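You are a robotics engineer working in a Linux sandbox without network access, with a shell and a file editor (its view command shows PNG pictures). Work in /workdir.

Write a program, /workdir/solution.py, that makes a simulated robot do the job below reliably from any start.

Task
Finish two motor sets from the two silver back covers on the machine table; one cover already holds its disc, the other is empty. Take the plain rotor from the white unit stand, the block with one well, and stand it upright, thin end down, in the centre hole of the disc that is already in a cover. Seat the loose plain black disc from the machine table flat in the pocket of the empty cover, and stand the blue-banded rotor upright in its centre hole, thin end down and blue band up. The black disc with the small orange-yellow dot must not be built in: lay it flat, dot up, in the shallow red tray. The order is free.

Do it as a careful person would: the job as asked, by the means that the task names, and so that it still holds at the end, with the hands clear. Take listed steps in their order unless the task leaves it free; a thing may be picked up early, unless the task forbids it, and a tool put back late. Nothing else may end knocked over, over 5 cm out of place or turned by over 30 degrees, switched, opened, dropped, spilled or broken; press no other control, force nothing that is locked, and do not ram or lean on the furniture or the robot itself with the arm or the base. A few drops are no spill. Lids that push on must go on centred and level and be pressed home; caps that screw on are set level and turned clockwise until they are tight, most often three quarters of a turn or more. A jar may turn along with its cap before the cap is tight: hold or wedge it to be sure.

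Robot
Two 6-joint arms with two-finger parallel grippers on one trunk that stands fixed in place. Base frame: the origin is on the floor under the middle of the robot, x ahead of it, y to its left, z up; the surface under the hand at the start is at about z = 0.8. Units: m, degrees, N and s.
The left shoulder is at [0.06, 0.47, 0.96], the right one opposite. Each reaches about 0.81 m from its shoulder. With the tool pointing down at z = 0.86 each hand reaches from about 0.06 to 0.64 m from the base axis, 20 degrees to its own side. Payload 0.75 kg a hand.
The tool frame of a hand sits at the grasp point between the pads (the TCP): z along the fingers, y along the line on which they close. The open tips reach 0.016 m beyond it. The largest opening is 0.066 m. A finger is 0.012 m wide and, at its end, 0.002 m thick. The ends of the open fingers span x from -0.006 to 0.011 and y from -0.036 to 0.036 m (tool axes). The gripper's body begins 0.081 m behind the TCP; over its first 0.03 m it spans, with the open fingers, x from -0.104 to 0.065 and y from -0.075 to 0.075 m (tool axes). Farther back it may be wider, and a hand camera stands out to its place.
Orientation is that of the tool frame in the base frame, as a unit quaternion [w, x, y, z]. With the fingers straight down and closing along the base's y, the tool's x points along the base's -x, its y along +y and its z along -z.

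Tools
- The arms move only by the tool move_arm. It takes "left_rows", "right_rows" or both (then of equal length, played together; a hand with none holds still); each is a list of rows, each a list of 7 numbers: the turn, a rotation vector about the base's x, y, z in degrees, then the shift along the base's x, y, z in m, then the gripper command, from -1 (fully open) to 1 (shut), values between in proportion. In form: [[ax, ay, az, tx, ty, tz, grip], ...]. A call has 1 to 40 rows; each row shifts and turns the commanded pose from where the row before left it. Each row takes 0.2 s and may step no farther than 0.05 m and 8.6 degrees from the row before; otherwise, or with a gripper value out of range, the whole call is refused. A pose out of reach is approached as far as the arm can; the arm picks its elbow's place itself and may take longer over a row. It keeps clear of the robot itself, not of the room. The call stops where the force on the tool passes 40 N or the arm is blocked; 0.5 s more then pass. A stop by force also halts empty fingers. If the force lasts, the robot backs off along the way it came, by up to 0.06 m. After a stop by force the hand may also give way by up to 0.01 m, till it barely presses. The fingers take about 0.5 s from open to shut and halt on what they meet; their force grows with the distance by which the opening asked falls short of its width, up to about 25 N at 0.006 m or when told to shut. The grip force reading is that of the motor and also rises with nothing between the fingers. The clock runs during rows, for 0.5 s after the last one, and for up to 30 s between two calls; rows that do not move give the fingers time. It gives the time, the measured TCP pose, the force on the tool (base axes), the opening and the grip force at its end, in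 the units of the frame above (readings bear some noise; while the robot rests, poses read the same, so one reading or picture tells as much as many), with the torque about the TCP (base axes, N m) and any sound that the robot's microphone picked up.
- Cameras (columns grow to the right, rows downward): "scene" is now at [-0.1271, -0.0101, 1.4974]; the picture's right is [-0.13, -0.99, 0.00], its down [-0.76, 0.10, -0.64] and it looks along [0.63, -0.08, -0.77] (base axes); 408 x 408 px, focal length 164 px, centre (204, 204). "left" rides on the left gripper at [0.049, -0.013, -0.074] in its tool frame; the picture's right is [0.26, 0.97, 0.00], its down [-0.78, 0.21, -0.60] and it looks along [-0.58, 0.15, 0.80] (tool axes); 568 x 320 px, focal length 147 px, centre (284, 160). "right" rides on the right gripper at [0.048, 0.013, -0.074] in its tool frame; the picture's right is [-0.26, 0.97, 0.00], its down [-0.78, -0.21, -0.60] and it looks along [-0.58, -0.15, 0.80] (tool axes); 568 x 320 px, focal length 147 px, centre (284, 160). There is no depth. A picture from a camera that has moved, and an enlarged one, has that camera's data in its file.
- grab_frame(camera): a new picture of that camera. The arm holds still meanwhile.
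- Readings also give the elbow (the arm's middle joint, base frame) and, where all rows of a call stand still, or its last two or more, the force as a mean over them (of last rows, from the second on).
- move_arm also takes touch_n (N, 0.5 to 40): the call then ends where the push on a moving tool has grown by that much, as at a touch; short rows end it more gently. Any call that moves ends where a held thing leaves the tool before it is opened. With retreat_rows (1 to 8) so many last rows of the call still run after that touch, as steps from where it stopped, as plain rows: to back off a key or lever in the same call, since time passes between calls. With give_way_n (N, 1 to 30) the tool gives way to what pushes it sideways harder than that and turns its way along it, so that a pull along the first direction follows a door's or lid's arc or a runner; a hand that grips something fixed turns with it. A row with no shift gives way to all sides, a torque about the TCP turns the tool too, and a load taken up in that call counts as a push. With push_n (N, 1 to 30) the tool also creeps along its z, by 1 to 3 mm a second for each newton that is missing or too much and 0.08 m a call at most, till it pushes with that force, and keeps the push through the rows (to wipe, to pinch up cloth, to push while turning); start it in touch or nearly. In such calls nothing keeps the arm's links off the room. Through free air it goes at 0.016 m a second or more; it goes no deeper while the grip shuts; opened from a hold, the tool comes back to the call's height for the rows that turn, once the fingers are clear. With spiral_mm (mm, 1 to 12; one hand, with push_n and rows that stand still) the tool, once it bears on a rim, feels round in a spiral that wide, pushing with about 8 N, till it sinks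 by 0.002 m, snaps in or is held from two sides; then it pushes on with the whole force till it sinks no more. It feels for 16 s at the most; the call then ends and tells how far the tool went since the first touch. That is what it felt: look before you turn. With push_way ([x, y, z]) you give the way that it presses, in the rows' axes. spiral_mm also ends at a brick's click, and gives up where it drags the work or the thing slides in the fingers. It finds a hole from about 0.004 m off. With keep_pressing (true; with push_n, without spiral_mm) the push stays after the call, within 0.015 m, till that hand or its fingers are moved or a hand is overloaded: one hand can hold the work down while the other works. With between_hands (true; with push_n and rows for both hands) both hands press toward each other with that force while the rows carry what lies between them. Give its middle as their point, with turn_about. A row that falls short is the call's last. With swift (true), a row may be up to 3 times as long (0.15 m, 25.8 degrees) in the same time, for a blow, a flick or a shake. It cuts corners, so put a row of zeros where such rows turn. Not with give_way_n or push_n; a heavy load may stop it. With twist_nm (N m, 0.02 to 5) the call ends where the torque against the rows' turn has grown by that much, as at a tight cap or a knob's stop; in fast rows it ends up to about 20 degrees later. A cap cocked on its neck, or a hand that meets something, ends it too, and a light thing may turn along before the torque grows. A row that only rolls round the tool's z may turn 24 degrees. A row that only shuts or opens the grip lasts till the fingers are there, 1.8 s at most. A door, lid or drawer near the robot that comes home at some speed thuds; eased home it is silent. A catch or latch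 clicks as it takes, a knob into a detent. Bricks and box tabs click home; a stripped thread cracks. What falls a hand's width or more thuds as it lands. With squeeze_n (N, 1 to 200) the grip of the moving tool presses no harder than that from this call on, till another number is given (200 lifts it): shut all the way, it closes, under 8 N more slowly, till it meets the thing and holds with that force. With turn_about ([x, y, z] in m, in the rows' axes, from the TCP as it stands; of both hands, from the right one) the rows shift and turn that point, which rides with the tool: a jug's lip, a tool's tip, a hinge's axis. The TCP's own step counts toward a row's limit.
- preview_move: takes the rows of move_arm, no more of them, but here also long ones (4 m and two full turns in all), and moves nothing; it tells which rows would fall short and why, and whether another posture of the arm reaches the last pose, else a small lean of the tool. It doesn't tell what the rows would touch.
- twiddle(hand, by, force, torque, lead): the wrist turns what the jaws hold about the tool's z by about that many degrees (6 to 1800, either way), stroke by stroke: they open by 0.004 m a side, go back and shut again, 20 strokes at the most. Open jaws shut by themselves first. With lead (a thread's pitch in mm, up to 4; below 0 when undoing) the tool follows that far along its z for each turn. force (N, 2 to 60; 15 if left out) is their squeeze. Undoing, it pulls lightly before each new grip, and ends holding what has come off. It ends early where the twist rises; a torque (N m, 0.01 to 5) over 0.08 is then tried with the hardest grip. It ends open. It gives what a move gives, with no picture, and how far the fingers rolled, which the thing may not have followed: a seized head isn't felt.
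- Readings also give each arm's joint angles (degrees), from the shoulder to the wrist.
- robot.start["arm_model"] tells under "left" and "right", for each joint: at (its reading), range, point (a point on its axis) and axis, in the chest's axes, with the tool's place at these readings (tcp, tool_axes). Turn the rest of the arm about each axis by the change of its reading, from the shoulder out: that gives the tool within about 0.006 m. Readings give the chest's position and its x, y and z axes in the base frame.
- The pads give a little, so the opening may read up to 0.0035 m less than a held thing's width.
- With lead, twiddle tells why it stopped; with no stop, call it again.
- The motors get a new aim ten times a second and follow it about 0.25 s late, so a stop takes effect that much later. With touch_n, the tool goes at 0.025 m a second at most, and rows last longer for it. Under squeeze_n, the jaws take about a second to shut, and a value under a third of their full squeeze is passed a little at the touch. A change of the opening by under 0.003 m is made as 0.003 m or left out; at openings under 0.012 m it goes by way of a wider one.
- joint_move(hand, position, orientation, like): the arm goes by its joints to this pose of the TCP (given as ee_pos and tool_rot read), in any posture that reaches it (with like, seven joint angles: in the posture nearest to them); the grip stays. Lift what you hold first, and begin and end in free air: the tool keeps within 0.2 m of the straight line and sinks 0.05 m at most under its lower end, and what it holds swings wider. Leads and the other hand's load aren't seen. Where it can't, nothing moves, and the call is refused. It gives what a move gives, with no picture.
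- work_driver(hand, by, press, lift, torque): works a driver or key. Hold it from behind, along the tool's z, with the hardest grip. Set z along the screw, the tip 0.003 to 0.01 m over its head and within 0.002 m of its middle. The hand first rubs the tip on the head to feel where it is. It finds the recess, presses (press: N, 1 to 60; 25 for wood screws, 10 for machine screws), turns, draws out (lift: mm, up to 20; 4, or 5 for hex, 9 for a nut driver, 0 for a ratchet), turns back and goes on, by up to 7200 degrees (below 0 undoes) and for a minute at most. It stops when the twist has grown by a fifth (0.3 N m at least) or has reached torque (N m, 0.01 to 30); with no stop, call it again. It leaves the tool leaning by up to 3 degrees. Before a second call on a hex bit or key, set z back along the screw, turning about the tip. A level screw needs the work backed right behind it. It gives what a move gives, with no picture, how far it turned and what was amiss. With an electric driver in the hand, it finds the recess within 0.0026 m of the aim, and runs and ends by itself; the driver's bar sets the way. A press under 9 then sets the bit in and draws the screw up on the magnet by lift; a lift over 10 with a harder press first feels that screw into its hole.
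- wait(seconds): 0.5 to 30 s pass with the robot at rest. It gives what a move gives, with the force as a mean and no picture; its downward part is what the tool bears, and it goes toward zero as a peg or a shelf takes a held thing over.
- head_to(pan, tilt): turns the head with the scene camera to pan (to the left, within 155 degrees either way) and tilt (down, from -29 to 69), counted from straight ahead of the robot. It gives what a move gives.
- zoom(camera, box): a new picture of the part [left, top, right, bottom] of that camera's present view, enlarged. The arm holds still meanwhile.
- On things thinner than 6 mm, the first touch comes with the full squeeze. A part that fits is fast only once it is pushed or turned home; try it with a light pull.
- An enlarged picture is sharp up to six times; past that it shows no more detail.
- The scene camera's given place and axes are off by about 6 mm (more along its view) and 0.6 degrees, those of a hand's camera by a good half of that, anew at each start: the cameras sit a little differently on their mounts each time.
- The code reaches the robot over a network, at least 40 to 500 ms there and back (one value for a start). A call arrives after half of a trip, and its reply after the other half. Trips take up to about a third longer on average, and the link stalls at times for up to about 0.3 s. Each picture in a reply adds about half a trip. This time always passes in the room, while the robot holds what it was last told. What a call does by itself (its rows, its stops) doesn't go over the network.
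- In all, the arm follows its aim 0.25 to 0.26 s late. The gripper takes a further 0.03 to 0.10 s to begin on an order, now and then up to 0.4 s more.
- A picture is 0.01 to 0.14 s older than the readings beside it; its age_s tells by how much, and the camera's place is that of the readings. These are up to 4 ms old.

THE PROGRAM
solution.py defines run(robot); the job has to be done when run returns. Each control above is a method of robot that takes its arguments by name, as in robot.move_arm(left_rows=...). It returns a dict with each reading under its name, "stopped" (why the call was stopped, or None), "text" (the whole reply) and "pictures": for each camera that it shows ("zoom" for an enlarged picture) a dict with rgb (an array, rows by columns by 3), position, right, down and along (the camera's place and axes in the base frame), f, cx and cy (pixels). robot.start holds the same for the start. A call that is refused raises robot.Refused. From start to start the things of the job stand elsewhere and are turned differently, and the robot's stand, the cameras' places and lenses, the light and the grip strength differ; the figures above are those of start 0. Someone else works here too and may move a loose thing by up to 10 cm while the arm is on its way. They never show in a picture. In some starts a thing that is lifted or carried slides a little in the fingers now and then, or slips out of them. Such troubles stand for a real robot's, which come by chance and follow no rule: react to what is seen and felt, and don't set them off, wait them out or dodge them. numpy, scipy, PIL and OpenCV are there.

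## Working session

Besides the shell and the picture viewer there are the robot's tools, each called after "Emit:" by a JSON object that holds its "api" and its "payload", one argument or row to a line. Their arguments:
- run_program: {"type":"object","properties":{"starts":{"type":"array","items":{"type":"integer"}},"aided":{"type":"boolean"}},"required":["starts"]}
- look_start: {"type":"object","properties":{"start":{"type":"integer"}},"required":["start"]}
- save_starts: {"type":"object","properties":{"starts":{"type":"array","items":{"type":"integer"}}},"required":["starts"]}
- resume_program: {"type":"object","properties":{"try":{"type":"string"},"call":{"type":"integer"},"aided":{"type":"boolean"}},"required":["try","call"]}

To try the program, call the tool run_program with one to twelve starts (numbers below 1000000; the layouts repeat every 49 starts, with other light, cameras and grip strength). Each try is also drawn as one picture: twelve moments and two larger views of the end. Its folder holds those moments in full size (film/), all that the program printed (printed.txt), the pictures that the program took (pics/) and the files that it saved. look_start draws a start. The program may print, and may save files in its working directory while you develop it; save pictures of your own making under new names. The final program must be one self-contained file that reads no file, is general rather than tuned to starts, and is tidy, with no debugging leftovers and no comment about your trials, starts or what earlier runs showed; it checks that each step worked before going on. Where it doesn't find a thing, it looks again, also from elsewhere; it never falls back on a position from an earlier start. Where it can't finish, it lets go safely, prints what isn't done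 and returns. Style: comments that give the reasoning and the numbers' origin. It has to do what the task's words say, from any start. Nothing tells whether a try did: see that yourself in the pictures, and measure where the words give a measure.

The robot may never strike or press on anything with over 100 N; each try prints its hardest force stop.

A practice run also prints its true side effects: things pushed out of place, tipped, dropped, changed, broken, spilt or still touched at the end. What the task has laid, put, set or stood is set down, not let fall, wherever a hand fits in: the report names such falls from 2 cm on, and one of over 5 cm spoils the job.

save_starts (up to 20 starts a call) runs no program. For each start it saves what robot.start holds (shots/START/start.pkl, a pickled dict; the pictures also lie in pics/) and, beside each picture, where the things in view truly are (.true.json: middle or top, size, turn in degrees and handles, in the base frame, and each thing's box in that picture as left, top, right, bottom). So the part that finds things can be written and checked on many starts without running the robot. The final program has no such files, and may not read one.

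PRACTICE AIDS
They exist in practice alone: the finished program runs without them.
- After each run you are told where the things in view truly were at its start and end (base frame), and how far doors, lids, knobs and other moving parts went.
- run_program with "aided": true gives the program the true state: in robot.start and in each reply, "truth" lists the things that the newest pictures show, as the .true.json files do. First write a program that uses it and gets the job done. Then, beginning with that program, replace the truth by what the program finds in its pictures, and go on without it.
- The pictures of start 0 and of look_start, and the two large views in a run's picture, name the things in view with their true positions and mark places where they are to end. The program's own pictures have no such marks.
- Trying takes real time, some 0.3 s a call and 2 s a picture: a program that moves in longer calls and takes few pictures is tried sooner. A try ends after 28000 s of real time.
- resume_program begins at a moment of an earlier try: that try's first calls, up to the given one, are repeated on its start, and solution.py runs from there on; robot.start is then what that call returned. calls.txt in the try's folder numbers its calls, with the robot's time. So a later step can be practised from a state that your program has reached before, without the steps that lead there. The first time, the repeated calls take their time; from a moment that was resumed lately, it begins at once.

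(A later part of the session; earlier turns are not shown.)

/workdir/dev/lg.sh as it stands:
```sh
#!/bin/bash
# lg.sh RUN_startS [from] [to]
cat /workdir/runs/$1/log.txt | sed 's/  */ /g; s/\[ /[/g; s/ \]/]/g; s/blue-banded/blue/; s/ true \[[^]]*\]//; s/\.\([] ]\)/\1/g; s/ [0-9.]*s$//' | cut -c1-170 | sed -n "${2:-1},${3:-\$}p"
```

```bash
cd /workdir/dev; cat parts/80_job.py
```

```text
# ---------------------------------------------------------------- the job

class Job:
    """Takes, carries and sets down; every step is checked with a camera before the next."""

    ATTEMPTS, RETRIES, ROUNDS = 8, 5, 70    # grips on one thing, tries with one grip, steps in all
    # Places and headings of the left hand, mirrored for the right, that overlook half the table.
    LOOKOUTS = [((0.46, 0.24, 1.06), -50 * DEG), ((0.42, 0.12, 1.06), 0.0)]

    def __init__(self, robot):
        self.world = world = World(robot)
        self.planner, self.errors = Planner(world), (Trouble, robot.Refused)
        # What goes where, in this order: no rotor stands in the way of the first one, and the
        # pocket is filled before the dotted disc passes over it and might fall in.
        self.anchors = {world.plain_rotor: world.built_in_disc, world.plain_disc: world.empty_cover,
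                        world.dotted_disc: world.tray, world.blue_rotor: world.plain_disc}
        self.attempts, self.retries, self.searches = collections.Counter(), 0, 0
        self.relays = collections.Counter()     # tries left to take up a thing that fell into its berth

    def has_berth(self, thing):
        """Whether the place for a thing is known and, for the blue-banded rotor, built."""
        anchor = self.anchors[thing]
        return self.is_done(anchor) if anchor in self.anchors else anchor.is_known

    def is_done(self, thing):
        anchor = self.anchors[thing]
        if not thing.is_known or thing.holder or not self.has_berth(thing):
            return False
        pose = inverse(anchor.pose) @ thing.pose
        if anchor is self.world.tray:
            return Tray.holds(pose) and tilt_of(pose) < 4 * DEG
        if is_disc(thing):
            return thing.is_seated and thing.host is anchor
        foot = apply(pose, Rotor.FOOT * UP)
        return np.hypot(*foot[:2]) < 4 * MM and foot[2] < -15 * MM and tilt_of(pose) < 6 * DEG

    def berth_of(self, thing):
        anchor = self.anchors[thing]
        if anchor is self.world.tray:
            places = apply(frame(axes=anchor.pose[:3, :3]), [(x * MM, y * MM, Tray.FLOOR + Disc.THICKNESS)
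                                                             for x in (-22, 0, 22) for y in (-22, 0, 22)])
            return Berth(anchor, [frame(place, turn) for place in places for turn in HEADINGS], rise=45 * MM)
        if is_disc(thing):      # the pocket has no room for fingers, so they come to rest on its rim
            place, touching = (Cover.TOP - RIM_BELOW_TIPS + Disc.THICKNESS) * UP, (anchor,)
            return Berth(anchor, [frame(place, turn) for turn in HEADINGS], touching)
        place, touching = -(Cover.seat[2, 3] + Rotor.FOOT) * UP, (anchor, anchor.host)
        return Berth(anchor, [frame(place, turn) for turn in HEADINGS], touching, rise=45 * MM)

    def park(self, arm):
        """Beside the work, where the head sees past the arm."""
        place = 0.33, np.sign(arm.chain.shoulder[1]) * 0.44, 1.04
        if np.linalg.norm(arm.tool[:3, 3] - place) > 0.03:
            self.planner.travel(arm, frame(place, attitude(0, 0)))

    def make_way(self, arm):
        for other in self.world.arms:
            if other is not arm:
                self.park(other)

    def take(self, thing, arm, grip, stance):
        world, part = self.world, inverse(grip)
        out = way_out(thing, thing.pose, thing.pose @ stance @ grip)

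        def short_of_it(share, more=0.0):
            """The pose at which the thing would lie in a hand that is still on its way in."""
            return shifted(thing.pose, share * out + more * unit(out))

        arm.set_jaws(opening_for(thing))
        stands = [short_of_it(1, more) @ stance @ grip for more in (0.05, 0.025, 0)]
        self.planner.travel(arm, next((tool for tool in stands if arm.joints_for(tool) is not None), stands[-1]))
        world.measure_fingers(arm)
        world.confirm(arm, thing)
        world.look_round(arm, 2, thing)
        arm.line(part, short_of_it(1))
        world.confirm(arm, thing)
        arm.settle(part, short_of_it(1), spreads((1.5, 1.5, 3), (1.5, 1.5, 4)))
        out = way_out(thing, thing.pose, arm.tool)
        arm.line(part, short_of_it(0, 2 * MM), step=5 * MM)
        world.confirm(arm, thing)
        arm.settle(part, thing.pose, spreads((1.2, 1.2, 0.8) if is_disc(thing) else 2, (1.5, 1.5, 4)))
        arm.set_jaws(0)
        # The jaws centre the thing. Its y is laid along them, as it can slide only across that.
        local = inverse(arm.tool) @ thing.pose
        across = unit(np.cross([0, 1, 0], local[:3, 2]))
        local = frame(local[:3, 3] * [1, 0, 1], np.c_[across, np.cross(local[:3, 2], across), local[:3, 2]])
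        thing.put(arm.tool @ local, spreads((1, 0.5, 1), (1.5, 2, 0)), arm)
        arm.held, arm.held_width, self.retries = thing, 2 * thing.shape.RADIUS - 1.5 * MM, 0
        self.check_hold(arm)
        self.relays[thing] = 0

    def check_hold(self, arm):
        self.check_width(arm)
        self.world.confirm(arm, arm.held)

    def check_width(self, arm):
        """The pads give by up to 3.5 mm. A rotor that slides down is caught by its thin shaft."""
        thing, reading = arm.held, f"the fingers, which read {arm.opening / MM:.0f} mm"
        if abs(arm.opening - arm.held_width) < 4 * MM:
            return
        if not is_disc(thing) and arm.opening > 8 * MM:
            self.world.find_in_hand(arm)
            raise Trouble(f"the {thing.name} has slid in {reading}")
        if thing is self.world.dotted_disc and thing.place[2] > TABLE_Z + 25 * MM:
            self.relays[thing] = 2      # even if it has landed in the tray, it is to be laid there
        if is_disc(thing):              # it may now hide the bearing
            self.world.empty_cover.bare_shape = Cover
        thing.lose()
        raise Trouble(f"the {thing.name} is not in {reading}")

    def lift(self, arm):
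        """Straight up until the load is clear. Only a rotor in a hole has to keep its own line."""
        thing = arm.held
        if is_lying(thing, thing.pose) and thing.lowest < TABLE_Z + 4 * MM:
            shift = self.planner.way_in(arm, thing, thing.pose, inverse(thing.local))[1]
            if shift.any():
                arm.drag(shift)
        if is_disc(thing) or tilt_of(thing.pose) > 25 * DEG:
            way, tolerance = UP, spreads((3, 3, 0.3), (1, 1, 3))
        else:
            way, tolerance = thing.pose[:3, 2], spreads(0.1, (0.1, 0.1, 3))
        goal = shifted(thing.pose, self.planner.rise_to_clear(thing) * way)
        for _ in range(3):
            if thing.place[2] > goal[2, 3] - 7 * MM:
                return
            arm.line(thing.local, goal, 4 * MM, tolerance)
        raise Trouble(f"the {thing.name} does not come up")

    def bring_over(self, arm, berth):
        """Carry the load to above a berth. Gives its pose there as a function of the height."""
        grip = inverse(arm.held.local)
        merit, choice = self.planner.best_choice(arm, arm.held, grip, berth)
        if merit == -np.inf:
            raise Trouble(f"the {arm.side} hand cannot set the {arm.held.name} down there")
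        self.planner.travel(arm, berth.pose(choice, berth.rise) @ grip)
        return functools.partial(berth.pose, choice)

    def set_down(self, arm, berth):
        world, thing, host = self.world, arm.held, berth.anchor.host or berth.anchor

        def look():
            self.check_hold(arm)
            return world.confirm(arm, host)

        self.lift(arm)
        self.check_hold(arm)
        goal = self.bring_over(arm, berth)
        look()
        world.look_round(arm, 2, host)
        if not is_disc(thing):
            self.insert(arm, berth.anchor, goal, look)
            self.let_go(arm, host.pose @ Rotor.on_foot, spreads(0.5, (0.7, 0.7, 0)), host)
            world.confirm(arm, host)
            if not world.look(arm, thing):
                thing.lose()
                raise Trouble(f"the {thing.name} is not seen upright in its cover")
            return
        arm.line(thing.local, goal(10 * MM))
        look()
        if host is world.tray:
            self.lower_disc(arm, goal, 4)
            self.let_go(arm, goal(0), spreads((4, 4, 1), (1, 1, 0)), host)
            world.confirm(arm, thing)
        else:
            self.lower_disc(arm, goal, 0.8)
            self.let_go(arm, host.pose @ Cover.seat, spreads((1.5, 1.5, 0), 0), host)
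            self.check_seat(arm, thing)

    def lower_disc(self, arm, goal, play):
        """Centre it to within the play (mm) for where it passes a pocket's rim, and bring it to rest."""
        part = arm.held.local
        arm.settle(part, shifted(goal(2 * MM), 3.5 * MM * arm.arc(part)), spreads((play, play, 2), (1.5, 1.5, 4)), 8)
        for below in (1.5, 4, 8):
            arm.dip(part, goal(-below * MM))
            if arm.held.place[2] < goal(1.2 * MM)[2, 3]:
                break

    def check_seat(self, arm, disc):
        """A disc that has caught on the pocket's rim slopes by 10 degrees and lies 5 mm too high."""
        world, cover = self.world, disc.host
        world.belief.loosen(disc.name, spreads((1.5, 1.5, 3), (6, 6, 0)))
        world.confirm(arm, cover)
        if not world.look(arm, disc):
            disc.lose()
            raise Trouble(f"the {disc.name} does not show in the pocket")
        if disc.local[2, 3] - Cover.seat[2, 3] < 2.5 * MM and tilt_of(disc.local) < 5 * DEG:
            disc.is_seated, cover.bare_shape = True, Cover
            disc.put(cover.pose @ Cover.seat, spreads((1.5, 1.5, 0.2), (0.1, 0.1, 0)), host=cover)
            world.look(arm, cover)

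    def push_home(self, disc):
        """Look closely at a disc that lies over the pocket. If it has caught on the rim, the shut
        fingertips push its high edge toward the middle, where it drops in."""
        cover, height = disc.host, Cover.TOP + 4 * MM

        def point_at(*places):
            arm, axes = self.planner.pointer(places, (disc, cover))
            self.make_way(arm)
            self.planner.travel(arm, frame(places[0], axes) @ inverse(Gripper.POINT))
            return arm, Gripper.POINT @ frame(axes=axes.T)

        arm, _ = point_at(cover.place + 75 * MM * UP)
        self.check_seat(arm, disc)
        if not disc.is_seated:
            high = -unit(disc.pose[:3, 2] * [1, 1, 0])
            start = (disc.place - cover.place) * [1, 1, 0] + (Disc.RADIUS + 12 * MM) * high + height * UP
            end = (Cover.POCKET - 3 * MM) * high + height * UP
            arm, tip = point_at(*(cover.place + place for place in (start + 30 * MM * UP, start, end)))
            self.world.confirm(arm, cover)
            arm.set_jaws(0)
            arm.line(tip, frame(cover.place + start))
            arm.settle(tip, frame(cover.place + start), spreads((3, 3, 1), 5))
            arm.line(tip, frame(cover.place + end), step=2 * MM)
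            arm.line(tip, frame(cover.place + 75 * MM * UP))
            arm.set_jaws(opening_for(disc))
            disc.put(cover.pose @ Cover.seat, spreads((1.5, 1.5, 0), 0), host=cover)
            self.check_seat(arm, disc)

    def insert(self, arm, disc, goal, look):
        """Put the rotor's foot through the disc and on into the bearing in the pocket's floor."""
        world, rotor, cover, depth = self.world, arm.held, disc.host, Cover.seat[2, 3]

        def foot_to(height, back=0.0):
            """The foot, and its goal at a height over the disc's face, or farther back on its arc."""
            foot = rotor.local @ Rotor.foot
            return foot, shifted(goal(depth + height) @ Rotor.foot, aside * [1, 1, 0] + back * arm.arc(foot))

        def height():
            return -arm.miss(arm.joints, *foot_to(0))[0][2]

        def look_twice():
            if not any([look(), world.look(None, cover)]):
                raise Trouble("no camera shows the hole")

        def enters(level, back):
            """Line up for a hole's mouth and dip into it; whether the foot gets past."""
            arm.settle(*foot_to(level - 0.5 * MM, back), spreads((0.6, 0.6, 1.5), (1.5, 1.5, 5)))
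            for below in (4.5, 6, 9):
                arm.dip(*foot_to(level - below * MM))
                if height() < level - 2.5 * MM:
                    return True
            return False

        # The hand's camera is unsure along its line of sight, which the head sees from the side.
        # If the foot still lands on the hub, the hole is felt for all round; the foot's chamfer
        # finds it from 1.5 mm off.
        for aside in np.vstack([0 * UP, 0 * UP, 2.3 * MM * circle(6)[[0, 3, 1, 4, 2, 5]]]):
            arm.line(*foot_to(6 * MM))
            look_twice()
            if enters(0, 3.5 * MM):
                break
        else:
            raise Trouble("the rotor does not go into the disc")
        # The disc has 2 mm of play and now goes along with the foot, but the bearing is in the
        # cover's middle. After a miss, the disc shows where the foot really is.
        aside = aside + cover.place - disc.place
        for around in np.vstack([0 * UP, 1.3 * MM * circle(4), 0 * UP]):
            if enters(-Disc.THICKNESS, 4.5 * MM):
                break
            arm.line(*foot_to(-5 * MM))
            world.belief.loosen(disc.name, disc.sliding(1.5, 0))
            look_twice()
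            aside = (rotor.pose @ Rotor.foot)[:3, 3] + cover.place - 2 * disc.place + around
        else:
            raise Trouble("the rotor does not go into the bearing")
        for _ in range(3):
            arm.line(*foot_to(-depth - 3 * MM), step=3 * MM, learn=False)
            if height() < -depth + 4 * MM:
                return
        raise Trouble("the rotor does not go home")

    def let_go(self, arm, pose, sigma, host=None):
        """Open and draw back; the thing should then be at this pose, give or take sigma."""
        thing, arm.held = arm.held, None
        thing.put(pose, sigma, host=host)
        arm.set_jaws(opening_for(thing))
        arm.shift(way_out(thing, pose, arm.tool) + (30 * MM * UP if is_disc(thing) else 0), step=5 * MM)

    def put_aside(self, arm, berth=None):
        """Lay what a hand holds on a free place of the table. This has to work even unseen."""
        thing = arm.held
        berth = berth or Berth(None, [pose for spare in self.planner.spare_berths(thing) for pose in spare.poses])
        self.lift(arm)
        goal = self.bring_over(arm, berth)
        self.check_width(arm)
        self.world.look_round(arm, 2)
        arm.line(thing.local, goal(10 * MM))
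        arm.line(thing.local, goal(-4 * MM), step=3 * MM, learn=False)
        self.let_go(arm, goal(0), spreads(0.5, 0.3))
        self.world.belief.loosen(thing.name, thing.sliding(5, 5))

    def put_down_here(self, arm):
        """The last resort with a load: lower it where it is, until it meets something."""
        thing = arm.held
        with contextlib.suppress(*self.errors):
            arm.shift((TABLE_Z - thing.lowest) * UP, step=3 * MM, learn=False)
        with contextlib.suppress(*self.errors):
            self.let_go(arm, thing.pose, spreads(5, 5))
        thing.lose()

    def withdraw(self, arm):
        """Open an empty hand and draw it off whatever it is near: along its fingers, or else up."""
        if arm.grip > 0.9:
            arm.set_jaws(min(arm.opening + 14 * MM, 66 * MM))
        for way in -arm.tool[:3, 2], UP:
            if self.planner.free_room(arm, arm.joints) < 10 * MM:
                with contextlib.suppress(Trouble):
                    arm.shift(52 * MM * way, step=5 * MM)

    def take_stock(self):
        """Clear the head's view and look at everything."""
        for arm in self.world.arms:
            self.withdraw(arm)
            self.park(arm)
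            self.world.measure_fingers(arm)
        self.world.survey()

    def search_by_hand(self):
        """Look for what the head does not find from above either half of the table."""
        self.searches += 1
        for arm in self.world.arms:
            if len(self.world.known()) < len(self.world.things):
                side = np.sign(arm.chain.shoulder[1])
                place, heading = self.LOOKOUTS[self.searches % len(self.LOOKOUTS)]
                self.planner.travel(arm, frame(np.multiply(place, (1, side, 1)), attitude(side * heading, 30 * DEG)))
                self.world.look_round(arm, 3)
                self.world.survey(arm, recheck=False)
                self.park(arm)

    def go_on_with(self, arm):
        """After trouble with a thing in the hand: find its berth again, or else lay it aside."""
        thing = arm.held
        self.check_width(arm)
        self.retries += 1
        if self.retries > self.RETRIES + 2:
            return self.put_down_here(arm)
        self.lift(arm)
        for eye in arm, None:
            if not self.has_berth(thing):
                self.world.survey(eye, recheck=False)
        if self.has_berth(thing) and self.retries < self.RETRIES:
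            self.set_down(arm, self.berth_of(thing))
        else:
            self.put_aside(arm)

    def move(self, thing):
        """Bring a thing to its berth, or to where the other hand reaches it."""
        self.attempts[thing] += 1
        self.relays[thing] -= 1
        if thing.in_cover and thing.host is self.anchors[thing] and np.hypot(*thing.local[:2, 3]) < Cover.POCKET:
            return self.push_home(thing)
        berth = self.berth_of(thing)
        plan = self.planner.plan(thing, berth)
        if not plan:
            self.world.doubt(thing)
            raise Trouble(f"no hand can bring the {thing.name} to its place")
        (arm, grip, stance), spare = plan
        self.make_way(arm)
        self.take(thing, arm, grip, stance)
        if spare:
            self.put_aside(arm, spare)
        else:
            self.set_down(arm, berth)

    def run(self):
        """Work until a look from the head shows all done, or nothing is left to try."""
        world, in_doubt = self.world, True
        for _ in range(self.ROUNDS):
            try:
                laden = next((arm for arm in world.arms if arm.held), None)
                if laden:
                    self.go_on_with(laden)
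                    continue
                if in_doubt:
                    self.take_stock()
                ready = [thing for thing in self.anchors if thing.is_known and self.has_berth(thing)
                         and (self.relays[thing] > 0 or not self.is_done(thing)) and self.attempts[thing] < self.ATTEMPTS]
                if len(world.known()) < len(world.things) and self.searches < (1 if ready else 4):
                    self.search_by_hand()
                elif ready:
                    self.move(min(ready, key=lambda thing: self.attempts[thing] // 3))
                elif in_doubt:
                    break
                in_doubt = not ready
            except self.errors as trouble:
                print(trouble)
                in_doubt = True

    def wind_up(self):
        """Leave nothing in the hands and say what is missing."""
        for arm in self.world.arms:
            if arm.held:
                with contextlib.suppress(*self.errors):
                    self.put_aside(arm)
            if arm.held:
                self.put_down_here(arm)
        for thing, anchor in self.anchors.items():
            if not self.is_done(thing):
                print(f"Not done: the {thing.name} is not seen in place in the {anchor.name}.")


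def run(robot):
    job = Job(robot)
    try:
        job.run()
    finally:
        job.wind_up()
```

```bash
cd /workdir/dev; cat hooks.py x_drop.py; ./lg.sh 030_start24 | grep -n -E "PRINT|TAKE|SET|DROP|STOCK|MISSING|SEARCH|ASIDE|PUSH|HERE" | cut -c1-200
```

```text
# ================================================================ development only
import pickle, time, traceback, os
np.set_printoptions(suppress=True, linewidth=220, precision=1)
_LOG = None; _STATE = dict(truth=[], clock=0, n=0, calls=0); _U = np.repeat([MM, DEG], 3)
def _log(*a): print('%6.1f c%-3d' % (_STATE['clock'], _STATE['calls']), *a, file=_LOG, flush=True)
_NAMES = {'stand': 'white unit stand', 'tray': 'red reject tray', 'filled cover': 'back cover', 'empty cover': 'back cover', 'built-in disc': 'inertia disc',
          'plain disc': 'inertia disc', 'dotted disc': 'test disc', 'plain rotor': 'rotor', 'blue-banded rotor': 'blue banded rotor'}
_OFF = {'stand': .034, 'tray': .015, 'filled cover': .012, 'empty cover': .012, 'built-in disc': -.0045, 'plain disc': -.0045, 'dotted disc': -.0032, 'plain rotor': .013, 'blue-banded rotor': .013}
def _err(thing):
    c = apply(thing.pose, _OFF[thing.name] * UP)
    T = [x for x in _STATE['truth'] if x['name'] == _NAMES[thing.name] and 'centre' in x]
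    if not T: return 'at %s tilt %.1f' % (c * 1e3, tilt_of(thing.pose) / DEG)
    k = min(T, key=lambda x: np.linalg.norm(x['centre'] - c))
    return 'err %s tilt %.1f/%s true %s' % ((c - k['centre']) * 1e3, tilt_of(thing.pose) / DEG, k.get('tilt'), k['centre'])
class _Robot:
    def __init__(s, r): s.r = r; s.start = r.start; s.Refused = r.Refused
    def __getattr__(s, name):
        def call(**kw):
            r = getattr(s.r, name)(**kw); _STATE['calls'] += 1
            if 'truth' in r and r.get('pictures'):
                new = [x for x in r['truth'] if 'centre' in x]
                twin = lambda x, y: x['name'] == y['name'] and (x['name'] not in ('back cover', 'inertia disc') or np.linalg.norm(np.subtract(x['centre'], y['centre'])) < 0.06)
                _STATE['truth'] = [x for x in _STATE['truth'] if not any(twin(x, y) for y in new)] + new
            _STATE['clock'] = r.get('clock', _STATE['clock']); _STATE['last'] = r
            return r
        return call
_best_fit = best_fit
def best_fit(view, outline_at, pose, spread, *a):
    f = _best_fit(view, outline_at, pose, spread, *a); _STATE['fit'] = (f, outline_at, pose, spread); return f
_measure = World.measure
def _m(self, view, eye, thing):
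    t = time.process_time(); r = _measure(self, view, eye, thing); f, outline_at, pose, spread = _STATE['fit']; _STATE['n'] += 1
    _log('  v%03d' % _STATE['n'], eye.name, thing.name, 'HELD' if thing.holder else '', 'ok' if r else 'FAIL', 'f%d' % view.f,
         f and 'sup %.2f n %d sur %.1f' % (f.support, f.count, f.surprise), _err(thing), '%.1fs' % (time.process_time() - t))
    if eye.arm or thing.holder:
        im = np.clip(view.rgb, 0, 255).astype(np.uint8).copy()
        for P, c in ((pose, (0, 255, 0)), (f and f.pose, (255, 0, 0))):
            if P is not None:
                for p in in_picture(view, outline_at(P), P)[1]: im[int(round(p[1])), int(round(p[0]))] = c
        cv2.imwrite('v%03d.png' % _STATE['n'], im[:, :, ::-1])
    if eye.arm or thing.holder or _STATE.get('saved') is not view or not r:
        _STATE['saved'] = view
        pickle.dump(dict(rgb=cv2.imencode('.png', np.clip(view.rgb, 0, 255).astype(np.uint8))[1], f=view.f, centre=view.centre, hidden=np.packbits(view.hidden), pose=pose, spread=spread, shape=thing.shape.__name__, name=thing.name, held=bool(thing.holder),
                     screens=self.screens(thing), fit=f and f.pose, ok=bool(r), eye=eye.name, read_pose=view.read_pose, truth=_STATE['truth'], joints=eye.arm and eye.arm.joints), open('v%03d.pkl' % _STATE['n'], 'wb'))
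    return r
World.measure = _m
def _wrap(cls, name, after=None, before=None):
    old = getattr(cls, name)
    def new(self, *a, **k):
        if before: _log(before(self, *a, **k))
        r = old(self, *a, **k)
        if after: _log(after(self, r, *a, **k))
        return r
    setattr(cls, name, new)
_wrap(World, 'find', lambda s, r, v, e, t: 'find %s %s' % (t.name, 'MISSING' if t.base is None else '%s %s' % (t.shape.__name__, _err(t))))
_wrap(World, 'measure_fingers', lambda s, r, a: 'fingers %s %s %s' % (a.side, a in s.measured, s.belief[a.keys[2]] / _U))
def _F(s): return np.array(_STATE['last'][s.side + '_ft_force']).round().astype(int)
_wrap(Arm, 'line', lambda s, r, p, g, *a, **k: ' line miss %s F %s over %.1f' % (-s.miss(s.joints, p, g)[0][:5] / _U[:5], _F(s), s.overload(s.joints)))
_wrap(Arm, 'edge_toward', lambda s, r, p, g, *a, **k: ' edge miss %s F %s' % (-s.miss(s.joints, p, g)[0][:5] / _U[:5], _F(s)))
_wrap(Arm, 'dip', lambda s, r, p, g: ' dip miss %s F %s' % (-s.miss(s.joints, p, g)[0][:5] / _U[:5], _F(s)))
_wrap(Planner, 'relieve', lambda s, r, a: ' relieved q %s over %.1f limit %.1f' % (a.joints / DEG, a.overload(a.joints), a.limit))
_follow = Arm.follow; _MOVES = []
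def _f(self, path, learn=True):
    before = self.joints.copy(); full = np.vstack([before, path]); way = np.tanh((full[-1] - full[-2]) / (0.01 * DEG)); aim = self.chain.solve(shifted(self.chain.pose(self.aim(full[-1], way)), self.bias[:3]) @ frame(axes=rot(self.bias[3:])))
    _follow(self, path, learn)
    _MOVES.append(dict(side=self.side, mass=self.held.shape.MASS if self.held else 0, path=full, way=way, aim=aim, after=self.joints.copy(), F=_STATE['last'][self.side + '_ft_force'], learn=learn, call=_STATE['calls']))
    pickle.dump(_MOVES, open('moves.pkl', 'wb'))
Arm.follow = _f
_wrap(Arm, 'set_jaws', lambda s, r, o: ' jaws %.0f -> %.1f' % (o / MM, s.opening / MM))
_wrap(Planner, 'travel', lambda s, r, a, g: ' travel %s to %s miss %s q %s zero %s' % (a.side, g[:3, 3] * 1e3, twist_between(g, a.tool) / _U, a.joints / DEG, a.belief[a.keys[0]] / DEG))
_wrap(Job, 'take', lambda s, r, t, a, g, st: 'taken; grip error %s' % (twist_between(g, inverse(t.local)) / _U), lambda s, t, a, g, st: 'TAKE %s %s lean %.0f' % (t.name, a.side, np.arccos(-g[2, 2]) / DEG))
_wrap(Job, 'set_down', None, lambda s, a, b: 'SET %s' % a.held.name)
_wrap(Job, 'check_seat', lambda s, r, a, d: 'seat %s %s' % (d.is_seated, d.local[:3, 3] / MM))
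_wrap(Job, 'push_home', None, lambda s, d: 'PUSH')
_wrap(Job, 'put_aside', None, lambda s, a, b=None: 'ASIDE %s %s' % (a.held.name, b and b.poses[0][:3, 2:].T))
_wrap(Job, 'put_down_here', None, lambda s, a: 'HERE')
_wrap(Arm, 'drag', None, lambda s, d: 'DRAG %s' % (d / MM))
_wrap(Job, 'take_stock', lambda s, r: 'STOCK done %s' % [int(s.is_done(t)) for t in s.anchors])
_wrap(Job, 'search_by_hand', None, lambda s: 'SEARCH')
_print = print
def print(*a, **k):
    _print(*a, **k)
    if 'file' not in k: _log('PRINT', *a)
_run = run
def run(robot):
    global _LOG
    _LOG = open('log.txt', 'w'); t = time.time(); pickle.dump(robot.start, open('start.pkl', 'wb'))
    try: _run(_Robot(robot))
    except Exception: _log(traceback.format_exc()); _print('CRASH', traceback.format_exc().splitlines()[-1])
    _log('END real %.0f cpu %.0f' % (time.time() - t, time.process_time()))
_wrap(World, 'find_in_hand', lambda s, r, a: 'INHAND %s local %s %s' % (a.held.name, a.held.local[:3, 3] / MM, _err(a.held)))
_DROPS = {'plain rotor': 2, 'blue-banded rotor': 2, 'dotted disc': 2, 'plain disc': 1}
_RNG = {}
_bring = Job.bring_over
def _bo(self, arm, berth):
    rng = _RNG.setdefault('r', np.random.default_rng(int(arm.robot.start['left_ee_pos'][0] * 1e5) + _SEED)); name = arm.held.name
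    if _DROPS[name] <= 0 or berth.anchor is None: return _bring(self, arm, berth)
    _DROPS[name] -= 1; old_follow, old_relieve = arm.follow, self.planner.relieve; state = dict(relieving=False)
    def relieve(a):
        state['relieving'] = True
        try: old_relieve(a)
        finally: state['relieving'] = False
    def follow(path, learn=True):
        if state['relieving']: return old_follow(path, learn)
        k = rng.integers(1, len(path) + 1); old_follow(path[:k], learn); _log('DROP', name, '%d/%d' % (k, len(path)), arm.held.place / MM, 'tilt %.0f' % (tilt_of(arm.held.pose) / DEG))
        arm.set_jaws(66 * MM); arm.set_jaws(0); raise Trouble('provoked')
    arm.follow, self.planner.relieve = follow, relieve
    try: return _bring(self, arm, berth)
    finally: del arm.follow, self.planner.relieve
Job.bring_over = _bo
_SEED = 0
_print2 = print
def print(*a, **k):
    if 'file' in k: return _print(*a, **k)
    _log('PRINT', *a)
    if str(a[0]).startswith('Not'): _print(*a)
14: 9.3 c13 STOCK done [0, 0, 0, 0]
15: 9.3 c13 TAKE plain rotor left lean 50
31: 53.6 c26 SET plain rotor
35: 63.3 c30 DROP plain rotor 6/47 [390.8 93.5 915.5] tilt 35
38: 66.1 c32 PRINT provoked
39: 66.1 c32 PRINT the plain rotor is not in the fingers, which read 0 mm
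52: 73.3 c43 STOCK done [0, 0, 0, 0]
53: 73.3 c43 TAKE plain rotor left lean 110
68: 117.3 c55 ASIDE plain rotor [[0 1 0]
79: 142.4 c63 TAKE plain rotor left lean 55
85: 149.0 c67 PRINT the left camera does not show the plain rotor where it should be
97: 154.6 c77 STOCK done [0, 0, 0, 0]
98: 154.6 c77 TAKE plain disc right lean 5
113: 194.2 c89 SET plain disc
117: 201.7 c92 DROP plain disc 11/12 [490.3 -179.1 875.6] tilt 1
120: 204.5 c94 PRINT provoked
121: 204.5 c94 PRINT the plain disc is not in the fingers, which read 0 mm
134: 212.2 c105 STOCK done [0, 0, 0, 0]
135: 212.2 c105 PRINT no hand can bring the plain disc to its place
146: 212.2 c114 STOCK done [0, 0, 0, 0]
147: 212.2 c114 PRINT no hand can bring the plain disc to its place
158: 212.2 c123 STOCK done [0, 0, 0, 0]
159: 212.2 c123 TAKE dotted disc right lean 35
169: 236.4 c131 PRINT the right camera does not show the dotted disc where it should be
181: 248.8 c142 STOCK done [0, 0, 0, 0]
182: 248.8 c142 TAKE dotted disc right lean 35
198: 271.9 c155 SET dotted disc
202: 284.8 c158 DROP dotted disc 35/35 [704.3 -260.7 855.7] tilt 0
205: 287.6 c160 PRINT provoked
206: 287.6 c160 PRINT the dotted disc is not in the fingers, which read 0 mm
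218: 297.2 c171 STOCK done [0, 0, 1, 0]
219: 297.2 c171 TAKE dotted disc right lean 35
237: 325.9 c186 SET dotted disc
241: 331.1 c189 DROP dotted disc 1/1 [699 -264.3 857.5] tilt 0
244: 333.9 c191 PRINT provoked
245: 333.9 c191 PRINT the dotted disc is not in the fingers, which read 0 mm
257: 343.1 c202 STOCK done [0, 0, 1, 0]
258: 343.1 c202 PRINT no hand can bring the plain rotor to its place
268: 343.1 c211 STOCK done [0, 0, 1, 0]
269: 343.1 c211 PRINT no hand can bring the plain rotor to its place
279: 343.1 c220 STOCK done [0, 0, 1, 0]
280: 343.1 c220 PRINT no hand can bring the plain rotor to its place
290: 343.1 c229 STOCK done [0, 0, 1, 0]
291: 343.1 c229 PRINT no hand can bring the plain disc to its place
302: 343.1 c238 STOCK done [0, 0, 1, 0]
303: 343.1 c238 PRINT no hand can bring the plain disc to its place
314: 343.1 c247 STOCK done [0, 0, 1, 0]
315: 343.1 c247 PRINT no hand can bring the plain disc to its place
326: 343.1 c256 STOCK done [0, 0, 1, 0]
327: 343.1 c256 TAKE dotted disc right lean 35
345: 461.4 c271 SET dotted disc
363: 479.3 c285 PRINT no hand can bring the plain rotor to its place
373: 488.8 c295 find plain rotor MISSING
374: 488.8 c295 STOCK done [0, 0, 1, 0]
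375: 488.8 c295 SEARCH
380: 517.7 c308 find plain rotor MISSING
387: 561.9 c321 find plain rotor MISSING
389: 599.9 c322 PRINT no hand can bring the plain disc to its place
399: 599.9 c331 find plain rotor MISSING
400: 599.9 c331 STOCK done [0, 0, 1, 0]
401: 599.9 c331 PRINT no hand can bring the plain disc to its place
411: 599.9 c340 find plain rotor MISSING
412: 599.9 c340 STOCK done [0, 0, 1, 0]
413: 599.9 c340 SEARCH
418: 651.6 c353 find plain rotor MISSING
424: 690.1 c367 find plain rotor MISSING
434: 715.7 c377 find plain rotor MISSING
435: 715.7 c377 STOCK done [0, 0, 1, 0]
436: 715.7 c377 SEARCH
441: 745.5 c390 find plain rotor MISSING
448: 789.6 c403 find plain rotor MISSING
458: 827.7 c413 find plain rotor MISSING
459: 827.7 c413 STOCK done [0, 0, 1, 0]
460: 827.7 c413 SEARCH
465: 854.1 c426 find plain rotor MISSING
471: 892.6 c440 find plain rotor MISSING
481: 922.0 c450 find plain rotor MISSING
482: 922.0 c450 STOCK done [0, 0, 1, 0]
483: 922.0 c450 PRINT Not done: the plain rotor is not seen in place in the built-in disc.
484: 922.0 c450 PRINT Not done: the plain disc is not seen in place in the empty cover.
485: 922.0 c450 PRINT Not done: the blue rotor is not seen in place in the plain disc.
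```

```bash
cd /workdir/dev; ./lg.sh 030_start24 53 160; ls ../runs/030_start24 | head -20
```

```text
 73.3 c43 TAKE plain rotor left lean 110
 101.0 c44 jaws 54 -> 53.8
 107.3 c45 travel left to [365.8 37.2 921] miss [0.6 1.5 -1.2 0.2 0.1 0] q [55.5 29.4 75.4 -1.2 65.7 2.7] zero [-0.6 -0.2 0.4 0.2 -2.6 0.9]
 107.3 c45 fingers left True [-2.3 -3.9 -1.2 -0.1 0.1 -0.1]
 107.3 c46 v015 left plain rotor ok f204 sup 0.77 n 126 sur 1.1 err [11.3 5.5 -2.5] tilt 99.3/99
 107.3 c47 v016 left dotted disc ok f216 sup 0.79 n 34 sur 1.6 err [8.4 1.4 -0.2] tilt 0.0/0
 107.3 c48 v017 left stand ok f387 sup 0.76 n 38 sur 2.3 err [10.3 -1.2 0.1] tilt 0.1/0
 110.8 c49 line miss [-1.6 -0.4 -0.2 -0.1 -0.1] F [0 0 -3] over -3.1
 110.8 c50 v018 left plain rotor ok f222 sup 0.72 n 117 sur 0.4 err [9.7 -1.6 -0.5] tilt 98.6/99
 112.5 c51 edge miss [-0.9 0.4 0.7 -0.2 -0.2] F [3 -6 -2]
 115.5 c52 line miss [0.6 1.1 -0.6 0.1 0.2] F [3 -3 -2] over -3.0
 115.5 c53 v019 left plain rotor ok f177 sup 0.60 n 85 sur 0.5 err [10.1 -1.6 -0.3] tilt 98.4/99
 117.3 c54 jaws 0 -> 39.4
 117.3 c55 v020 left plain rotor HELD ok f177 sup 0.60 n 70 sur 0.9 err [10.4 -2 -0.1] tilt 98.1/99
 117.3 c55 taken; grip error [-1 -0.2 -0.6 -0.1 0.7 -0]
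 117.3 c55 ASIDE plain rotor [[0 1 0]
 [0.3 0.2 0.8]]
 121.1 c56 line miss [2.8 -4.9 -3.5 2.5 1.9] F [-2 0 -15] over 0.6
 124.7 c57 relieved q [55.2 38.2 65.4 1.5 100.1 3.1] over -0.2 limit 10.7
 133.2 c58 travel left to [336.2 203.4 858.8] miss [3.3 -2.7 4.5 1.1 0 -0] q [50.1 25.4 95.7 -13.3 78.8 143.9] zero [0.3 -0 -0 0.1 -3.5 1.7]
 133.2 c59 v021 left filled cover ok f354 sup 0.71 n 32 sur 2.0 err [11 -0.8 -0.1] tilt 0.1/0
 133.2 c59 v022 left built-in disc ok f354 sup 1.00 n 40 sur 1.4 err [10.7 -0.9 0.3] tilt 0.1/0
 135.3 c60 line miss [3.3 -2.5 6 0.9 -0] F [2 -3 -10] over -1.9
 138.0 c61 line miss [0.7 -0.7 3.8 0.4 -0] F [7 -8 -6] over -1.9
 139.4 c62 jaws 54 -> 54.2
 142.4 c63 line miss [0.4 -1 3.7 -0 -0.4] F [0 1 -1] over -4.5
 142.4 c63 TAKE plain rotor left lean 55
 144.3 c64 jaws 54 -> 54.2
 149.0 c65 travel left to [336 206.7 914.5] miss [0.3 -1.4 0.3 0.1 -0.1 -0.1] q [28.3 2.6 123.8 45 48.7 86.4] zero [0.2 0 -0.1 0.2 -3.7 1.4]
 149.0 c65 fingers left True [-2.3 -3.9 -1.4 -0.1 0.2 -0.1]
 149.0 c66 v023 left plain rotor FAIL f261 sup 0.48 n 77 sur 3.3 err [9 2 0] tilt 90.0/90
 149.0 c67 v024 left plain rotor FAIL f220 sup 0.47 n 76 sur 1.9 err [9 2 0] tilt 90.0/90
 149.0 c67 PRINT the left camera does not show the plain rotor where it should be
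 149.0 c67 fingers right True [0.5 -0.1 -5.3 0 0.1 0]
 154.6 c68 travel left to [330 440 1040] miss [-0.7 1 -1.2 0.1 0.3 -0.1] q [6 -16.3 111.3 -0.4 89 4.7] zero [0.2 0 -0.1 0.2 -3.7 1.4]
 154.6 c68 fingers left True [-2.3 -3.9 -1.4 -0.1 0.2 -0.1]
 154.6 c77 v025 scene stand ok f1063 sup 0.69 n 66 sur 0.7 err [11.6 -0.3 0.1] tilt 0.2/0
 154.6 c77 v026 scene tray ok f1063 sup 1.00 n 78 sur 0.2 at [731.5 -243 815] tilt 0.0
 154.6 c77 v027 scene filled cover ok f1063 sup 0.78 n 56 sur 0.9 err [11 -0.9 -0.1] tilt 0.2/0
 154.6 c77 v028 scene empty cover ok f1063 sup 0.81 n 117 sur 0.6 err [11.1 -1.2 -0.1] tilt 0.1/0
 154.6 c77 v029 scene plain disc ok f1063 sup 1.00 n 104 sur 0.2 err [10.7 -1.1 0.6] tilt 0.1/0
 154.6 c77 v030 scene dotted disc ok f1063 sup 1.00 n 104 sur 0.2 err [10.3 -0.5 -0.1] tilt 0.0/0
 154.6 c77 v031 scene blue rotor ok f1063 sup 0.65 n 115 sur 0.5 err [10.9 -1.3 0] tilt 90.0/90
 154.6 c77 find plain rotor Rotor err [10.1 -1.1 -0] tilt 90.0/90
 154.6 c77 STOCK done [0, 0, 0, 0]
 154.6 c77 TAKE plain disc right lean 5
 180.4 c78 jaws 66 -> 65.9
 185.4 c79 travel right to [383.1 -163.9 883.6] miss [-1.9 -1.3 0.8 0 0.3 0] q [43.3 20.2 97.1 0.5 57.9 -1.6] zero [0 0 0 0 0 0]
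 185.4 c79 fingers right True [0.5 -0.1 -5.3 0 0.1 0]
 185.4 c80 v032 right plain disc ok f214 sup 1.00 n 104 sur 1.5 err [7.2 -3.1 0.6] tilt 0.1/0
 185.4 c81 v033 right blue rotor ok f292 sup 0.79 n 156 sur 2.7 err [4 -5 0] tilt 90.0/90
 185.4 c82 v034 right empty cover ok f648 sup 0.86 n 59 sur 2.4 err [5.4 -4.8 -0.1] tilt 0.1/0
 188.8 c83 line miss [-0.5 1.2 -0.2 0.2 -0.1] F [1 2 -1] over -4.3
 188.8 c84 v035 right plain disc ok f219 sup 1.00 n 104 sur 0.8 err [3.9 -4.5 0.6] tilt 0.1/0
 191.0 c85 line miss [-0.4 -0.4 0.1 0 0] F [2 2 -1] over -4.3
 191.0 c86 v036 right plain disc ok f203 sup 1.00 n 98 sur 0.7 err [3.4 -4.6 0.6] tilt 0.1/0
 192.8 c87 edge miss [0.8 0.3 0.7 0.6 -0.4] F [6 6 -1]
 194.2 c88 jaws 0 -> 59.3
 194.2 c89 v037 right plain disc HELD ok f445 sup 1.00 n 92 sur 0.4 err [3.2 -4.8 -0.3] tilt 0.4/0
 194.2 c89 taken; grip error [0.5 -0.1 0.6 0.3 -1.1 -0]
 194.2 c89 SET plain disc
 197.9 c90 line miss [-0.2 0.4 -0.1 0.2 0.1] F [-3 -3 -5] over -3.8
 197.9 c91 v038 right plain disc HELD ok f461 sup 0.96 n 88 sur 0.1 err [4 -4.4 0.7] tilt 0.3/0
 197.9 c91 relieved q [43.2 20.9 101 5.3 51.2 -1.7] over -3.8 limit 10.7
 201.7 c92 DROP plain disc 11/12 [490.3 -179.1 875.6] tilt 1
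 203.1 c93 jaws 66 -> 65.9
 204.5 c94 jaws 0 -> 0.0
 204.5 c94 PRINT provoked
 204.5 c94 PRINT the plain disc is not in the fingers, which read 0 mm
 205.9 c95 jaws 14 -> 14.0
 212.2 c96 travel right to [330 -440 1040] miss [1.3 2.1 1.4 0.1 -0.1 -0.1] q [6.4 -16.4 110.5 4.7 84.8 9] zero [0.3 0.3 0.1 -4.6 0.6 -2.3]
 212.2 c96 fingers right True [0.5 -0.2 -5.4 0 0.2 -0]
 212.2 c96 fingers left True [-2.3 -3.9 -1.4 -0.1 0.2 -0.2]
 212.2 c105 v039 scene stand ok f1063 sup 0.75 n 72 sur 0.5 err [7.4 -4.4 0.1] tilt 0.2/0
 212.2 c105 v040 scene tray ok f1063 sup 1.00 n 78 sur 0.1 err [6.3 -7.2 0] tilt 0.0/0
 212.2 c105 v041 scene filled cover ok f1063 sup 0.69 n 50 sur 0.8 err [8.4 -4.2 -0.1] tilt 0.2/0
 212.2 c105 v042 scene empty cover ok f1063 sup 0.75 n 54 sur 0.9 err [5.2 -4.8 -0.1] tilt 0.1/0
 212.2 c105 v043 scene dotted disc ok f1063 sup 1.00 n 104 sur 0.1 err [6.2 -3 -0.1] tilt 0.0/0
 212.2 c105 v044 scene blue rotor ok f1063 sup 0.65 n 115 sur 0.3 err [3.7 -5 0] tilt 89.9/90
 212.2 c105 v045 scene plain rotor ok f1063 sup 0.66 n 105 sur 0.6 err [7.2 -3.6 -0] tilt 90.0/90
 212.2 c105 find plain disc SeatedDisc err [3.7 -5.9 5.5] tilt 1.9/0
 212.2 c105 STOCK done [0, 0, 0, 0]
 212.2 c105 PRINT no hand can bring the plain disc to its place
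 212.2 c105 fingers right True [0.5 -0.2 -5.4 0 0.2 -0]
 212.2 c105 fingers left True [-2.4 -3.9 -1.4 -0.1 0.2 -0.2]
 212.2 c114 v046 scene stand ok f1063 sup 0.72 n 69 sur 0.5 err [7.4 -4.4 0.1] tilt 0.3/0
 212.2 c114 v047 scene tray ok f1063 sup 1.00 n 78 sur 0.1 err [6.4 -7.2 0] tilt 0.0/0
 212.2 c114 v048 scene filled cover ok f1063 sup 0.68 n 49 sur 0.5 err [8.4 -4.2 -0.1] tilt 0.3/0
 212.2 c114 v049 scene empty cover ok f1063 sup 0.76 n 55 sur 0.6 err [5.3 -4.8 -0.1] tilt 0.2/0
 212.2 c114 v050 scene dotted disc ok f1063 sup 1.00 n 104 sur 0.1 err [6.2 -3.1 -0] tilt 0.0/0
 212.2 c114 v051 scene blue rotor ok f1063 sup 0.65 n 115 sur 0.2 err [3.9 -5.1 0] tilt 89.9/90
 212.2 c114 v052 scene plain rotor ok f1063 sup 0.66 n 104 sur 0.5 err [7.1 -3.6 -0] tilt 90.0/90
 212.2 c114 find plain disc SeatedDisc err [3.7 -6 5.4] tilt 1.9/0
 212.2 c114 STOCK done [0, 0, 0, 0]
 212.2 c114 PRINT no hand can bring the plain disc to its place
 212.2 c114 fingers right True [0.5 -0.2 -5.4 0 0.2 -0]
 212.2 c114 fingers left True [-2.4 -3.9 -1.4 -0.1 0.2 -0.2]
 212.2 c123 v053 scene stand ok f1063 sup 0.74 n 71 sur 0.4 err [7.3 -4.5 0.1] tilt 0.3/0
 212.2 c123 v054 scene tray ok f1063 sup 1.00 n 78 sur 0.1 err [6.5 -7.2 0] tilt 0.0/0
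 212.2 c123 v055 scene filled cover ok f1063 sup 0.74 n 53 sur 0.3 err [8.4 -4.2 -0.1] tilt 0.3/0
 212.2 c123 v056 scene empty cover ok f1063 sup 0.74 n 53 sur 0.6 err [5.4 -4.8 -0.1] tilt 0.2/0
 212.2 c123 v057 scene dotted disc ok f1063 sup 1.00 n 104 sur 0.1 err [6.1 -3.1 -0] tilt 0.0/0
 212.2 c123 v058 scene blue rotor ok f1063 sup 0.65 n 114 sur 0.2 err [3.9 -5.1 0] tilt 89.9/90
 212.2 c123 v059 scene plain rotor ok f1063 sup 0.66 n 104 sur 0.6 err [7.1 -3.7 -0] tilt 90.0/90
 212.2 c123 find plain disc SeatedDisc err [3.6 -6 5.4] tilt 1.9/0
 212.2 c123 STOCK done [0, 0, 0, 0]
 212.2 c123 TAKE dotted disc right lean 35
 225.4 c124 jaws 66 -> 65.5
calls.txt
film
film.png
log.txt
moves.pkl
pics
printed.txt
solution.py
start.pkl
v001.pkl
v001.png
v002.pkl
v002.png
v003.pkl
v003.png
v004.pkl
v004.png
v005.pkl
v005.png
v006.pkl
```

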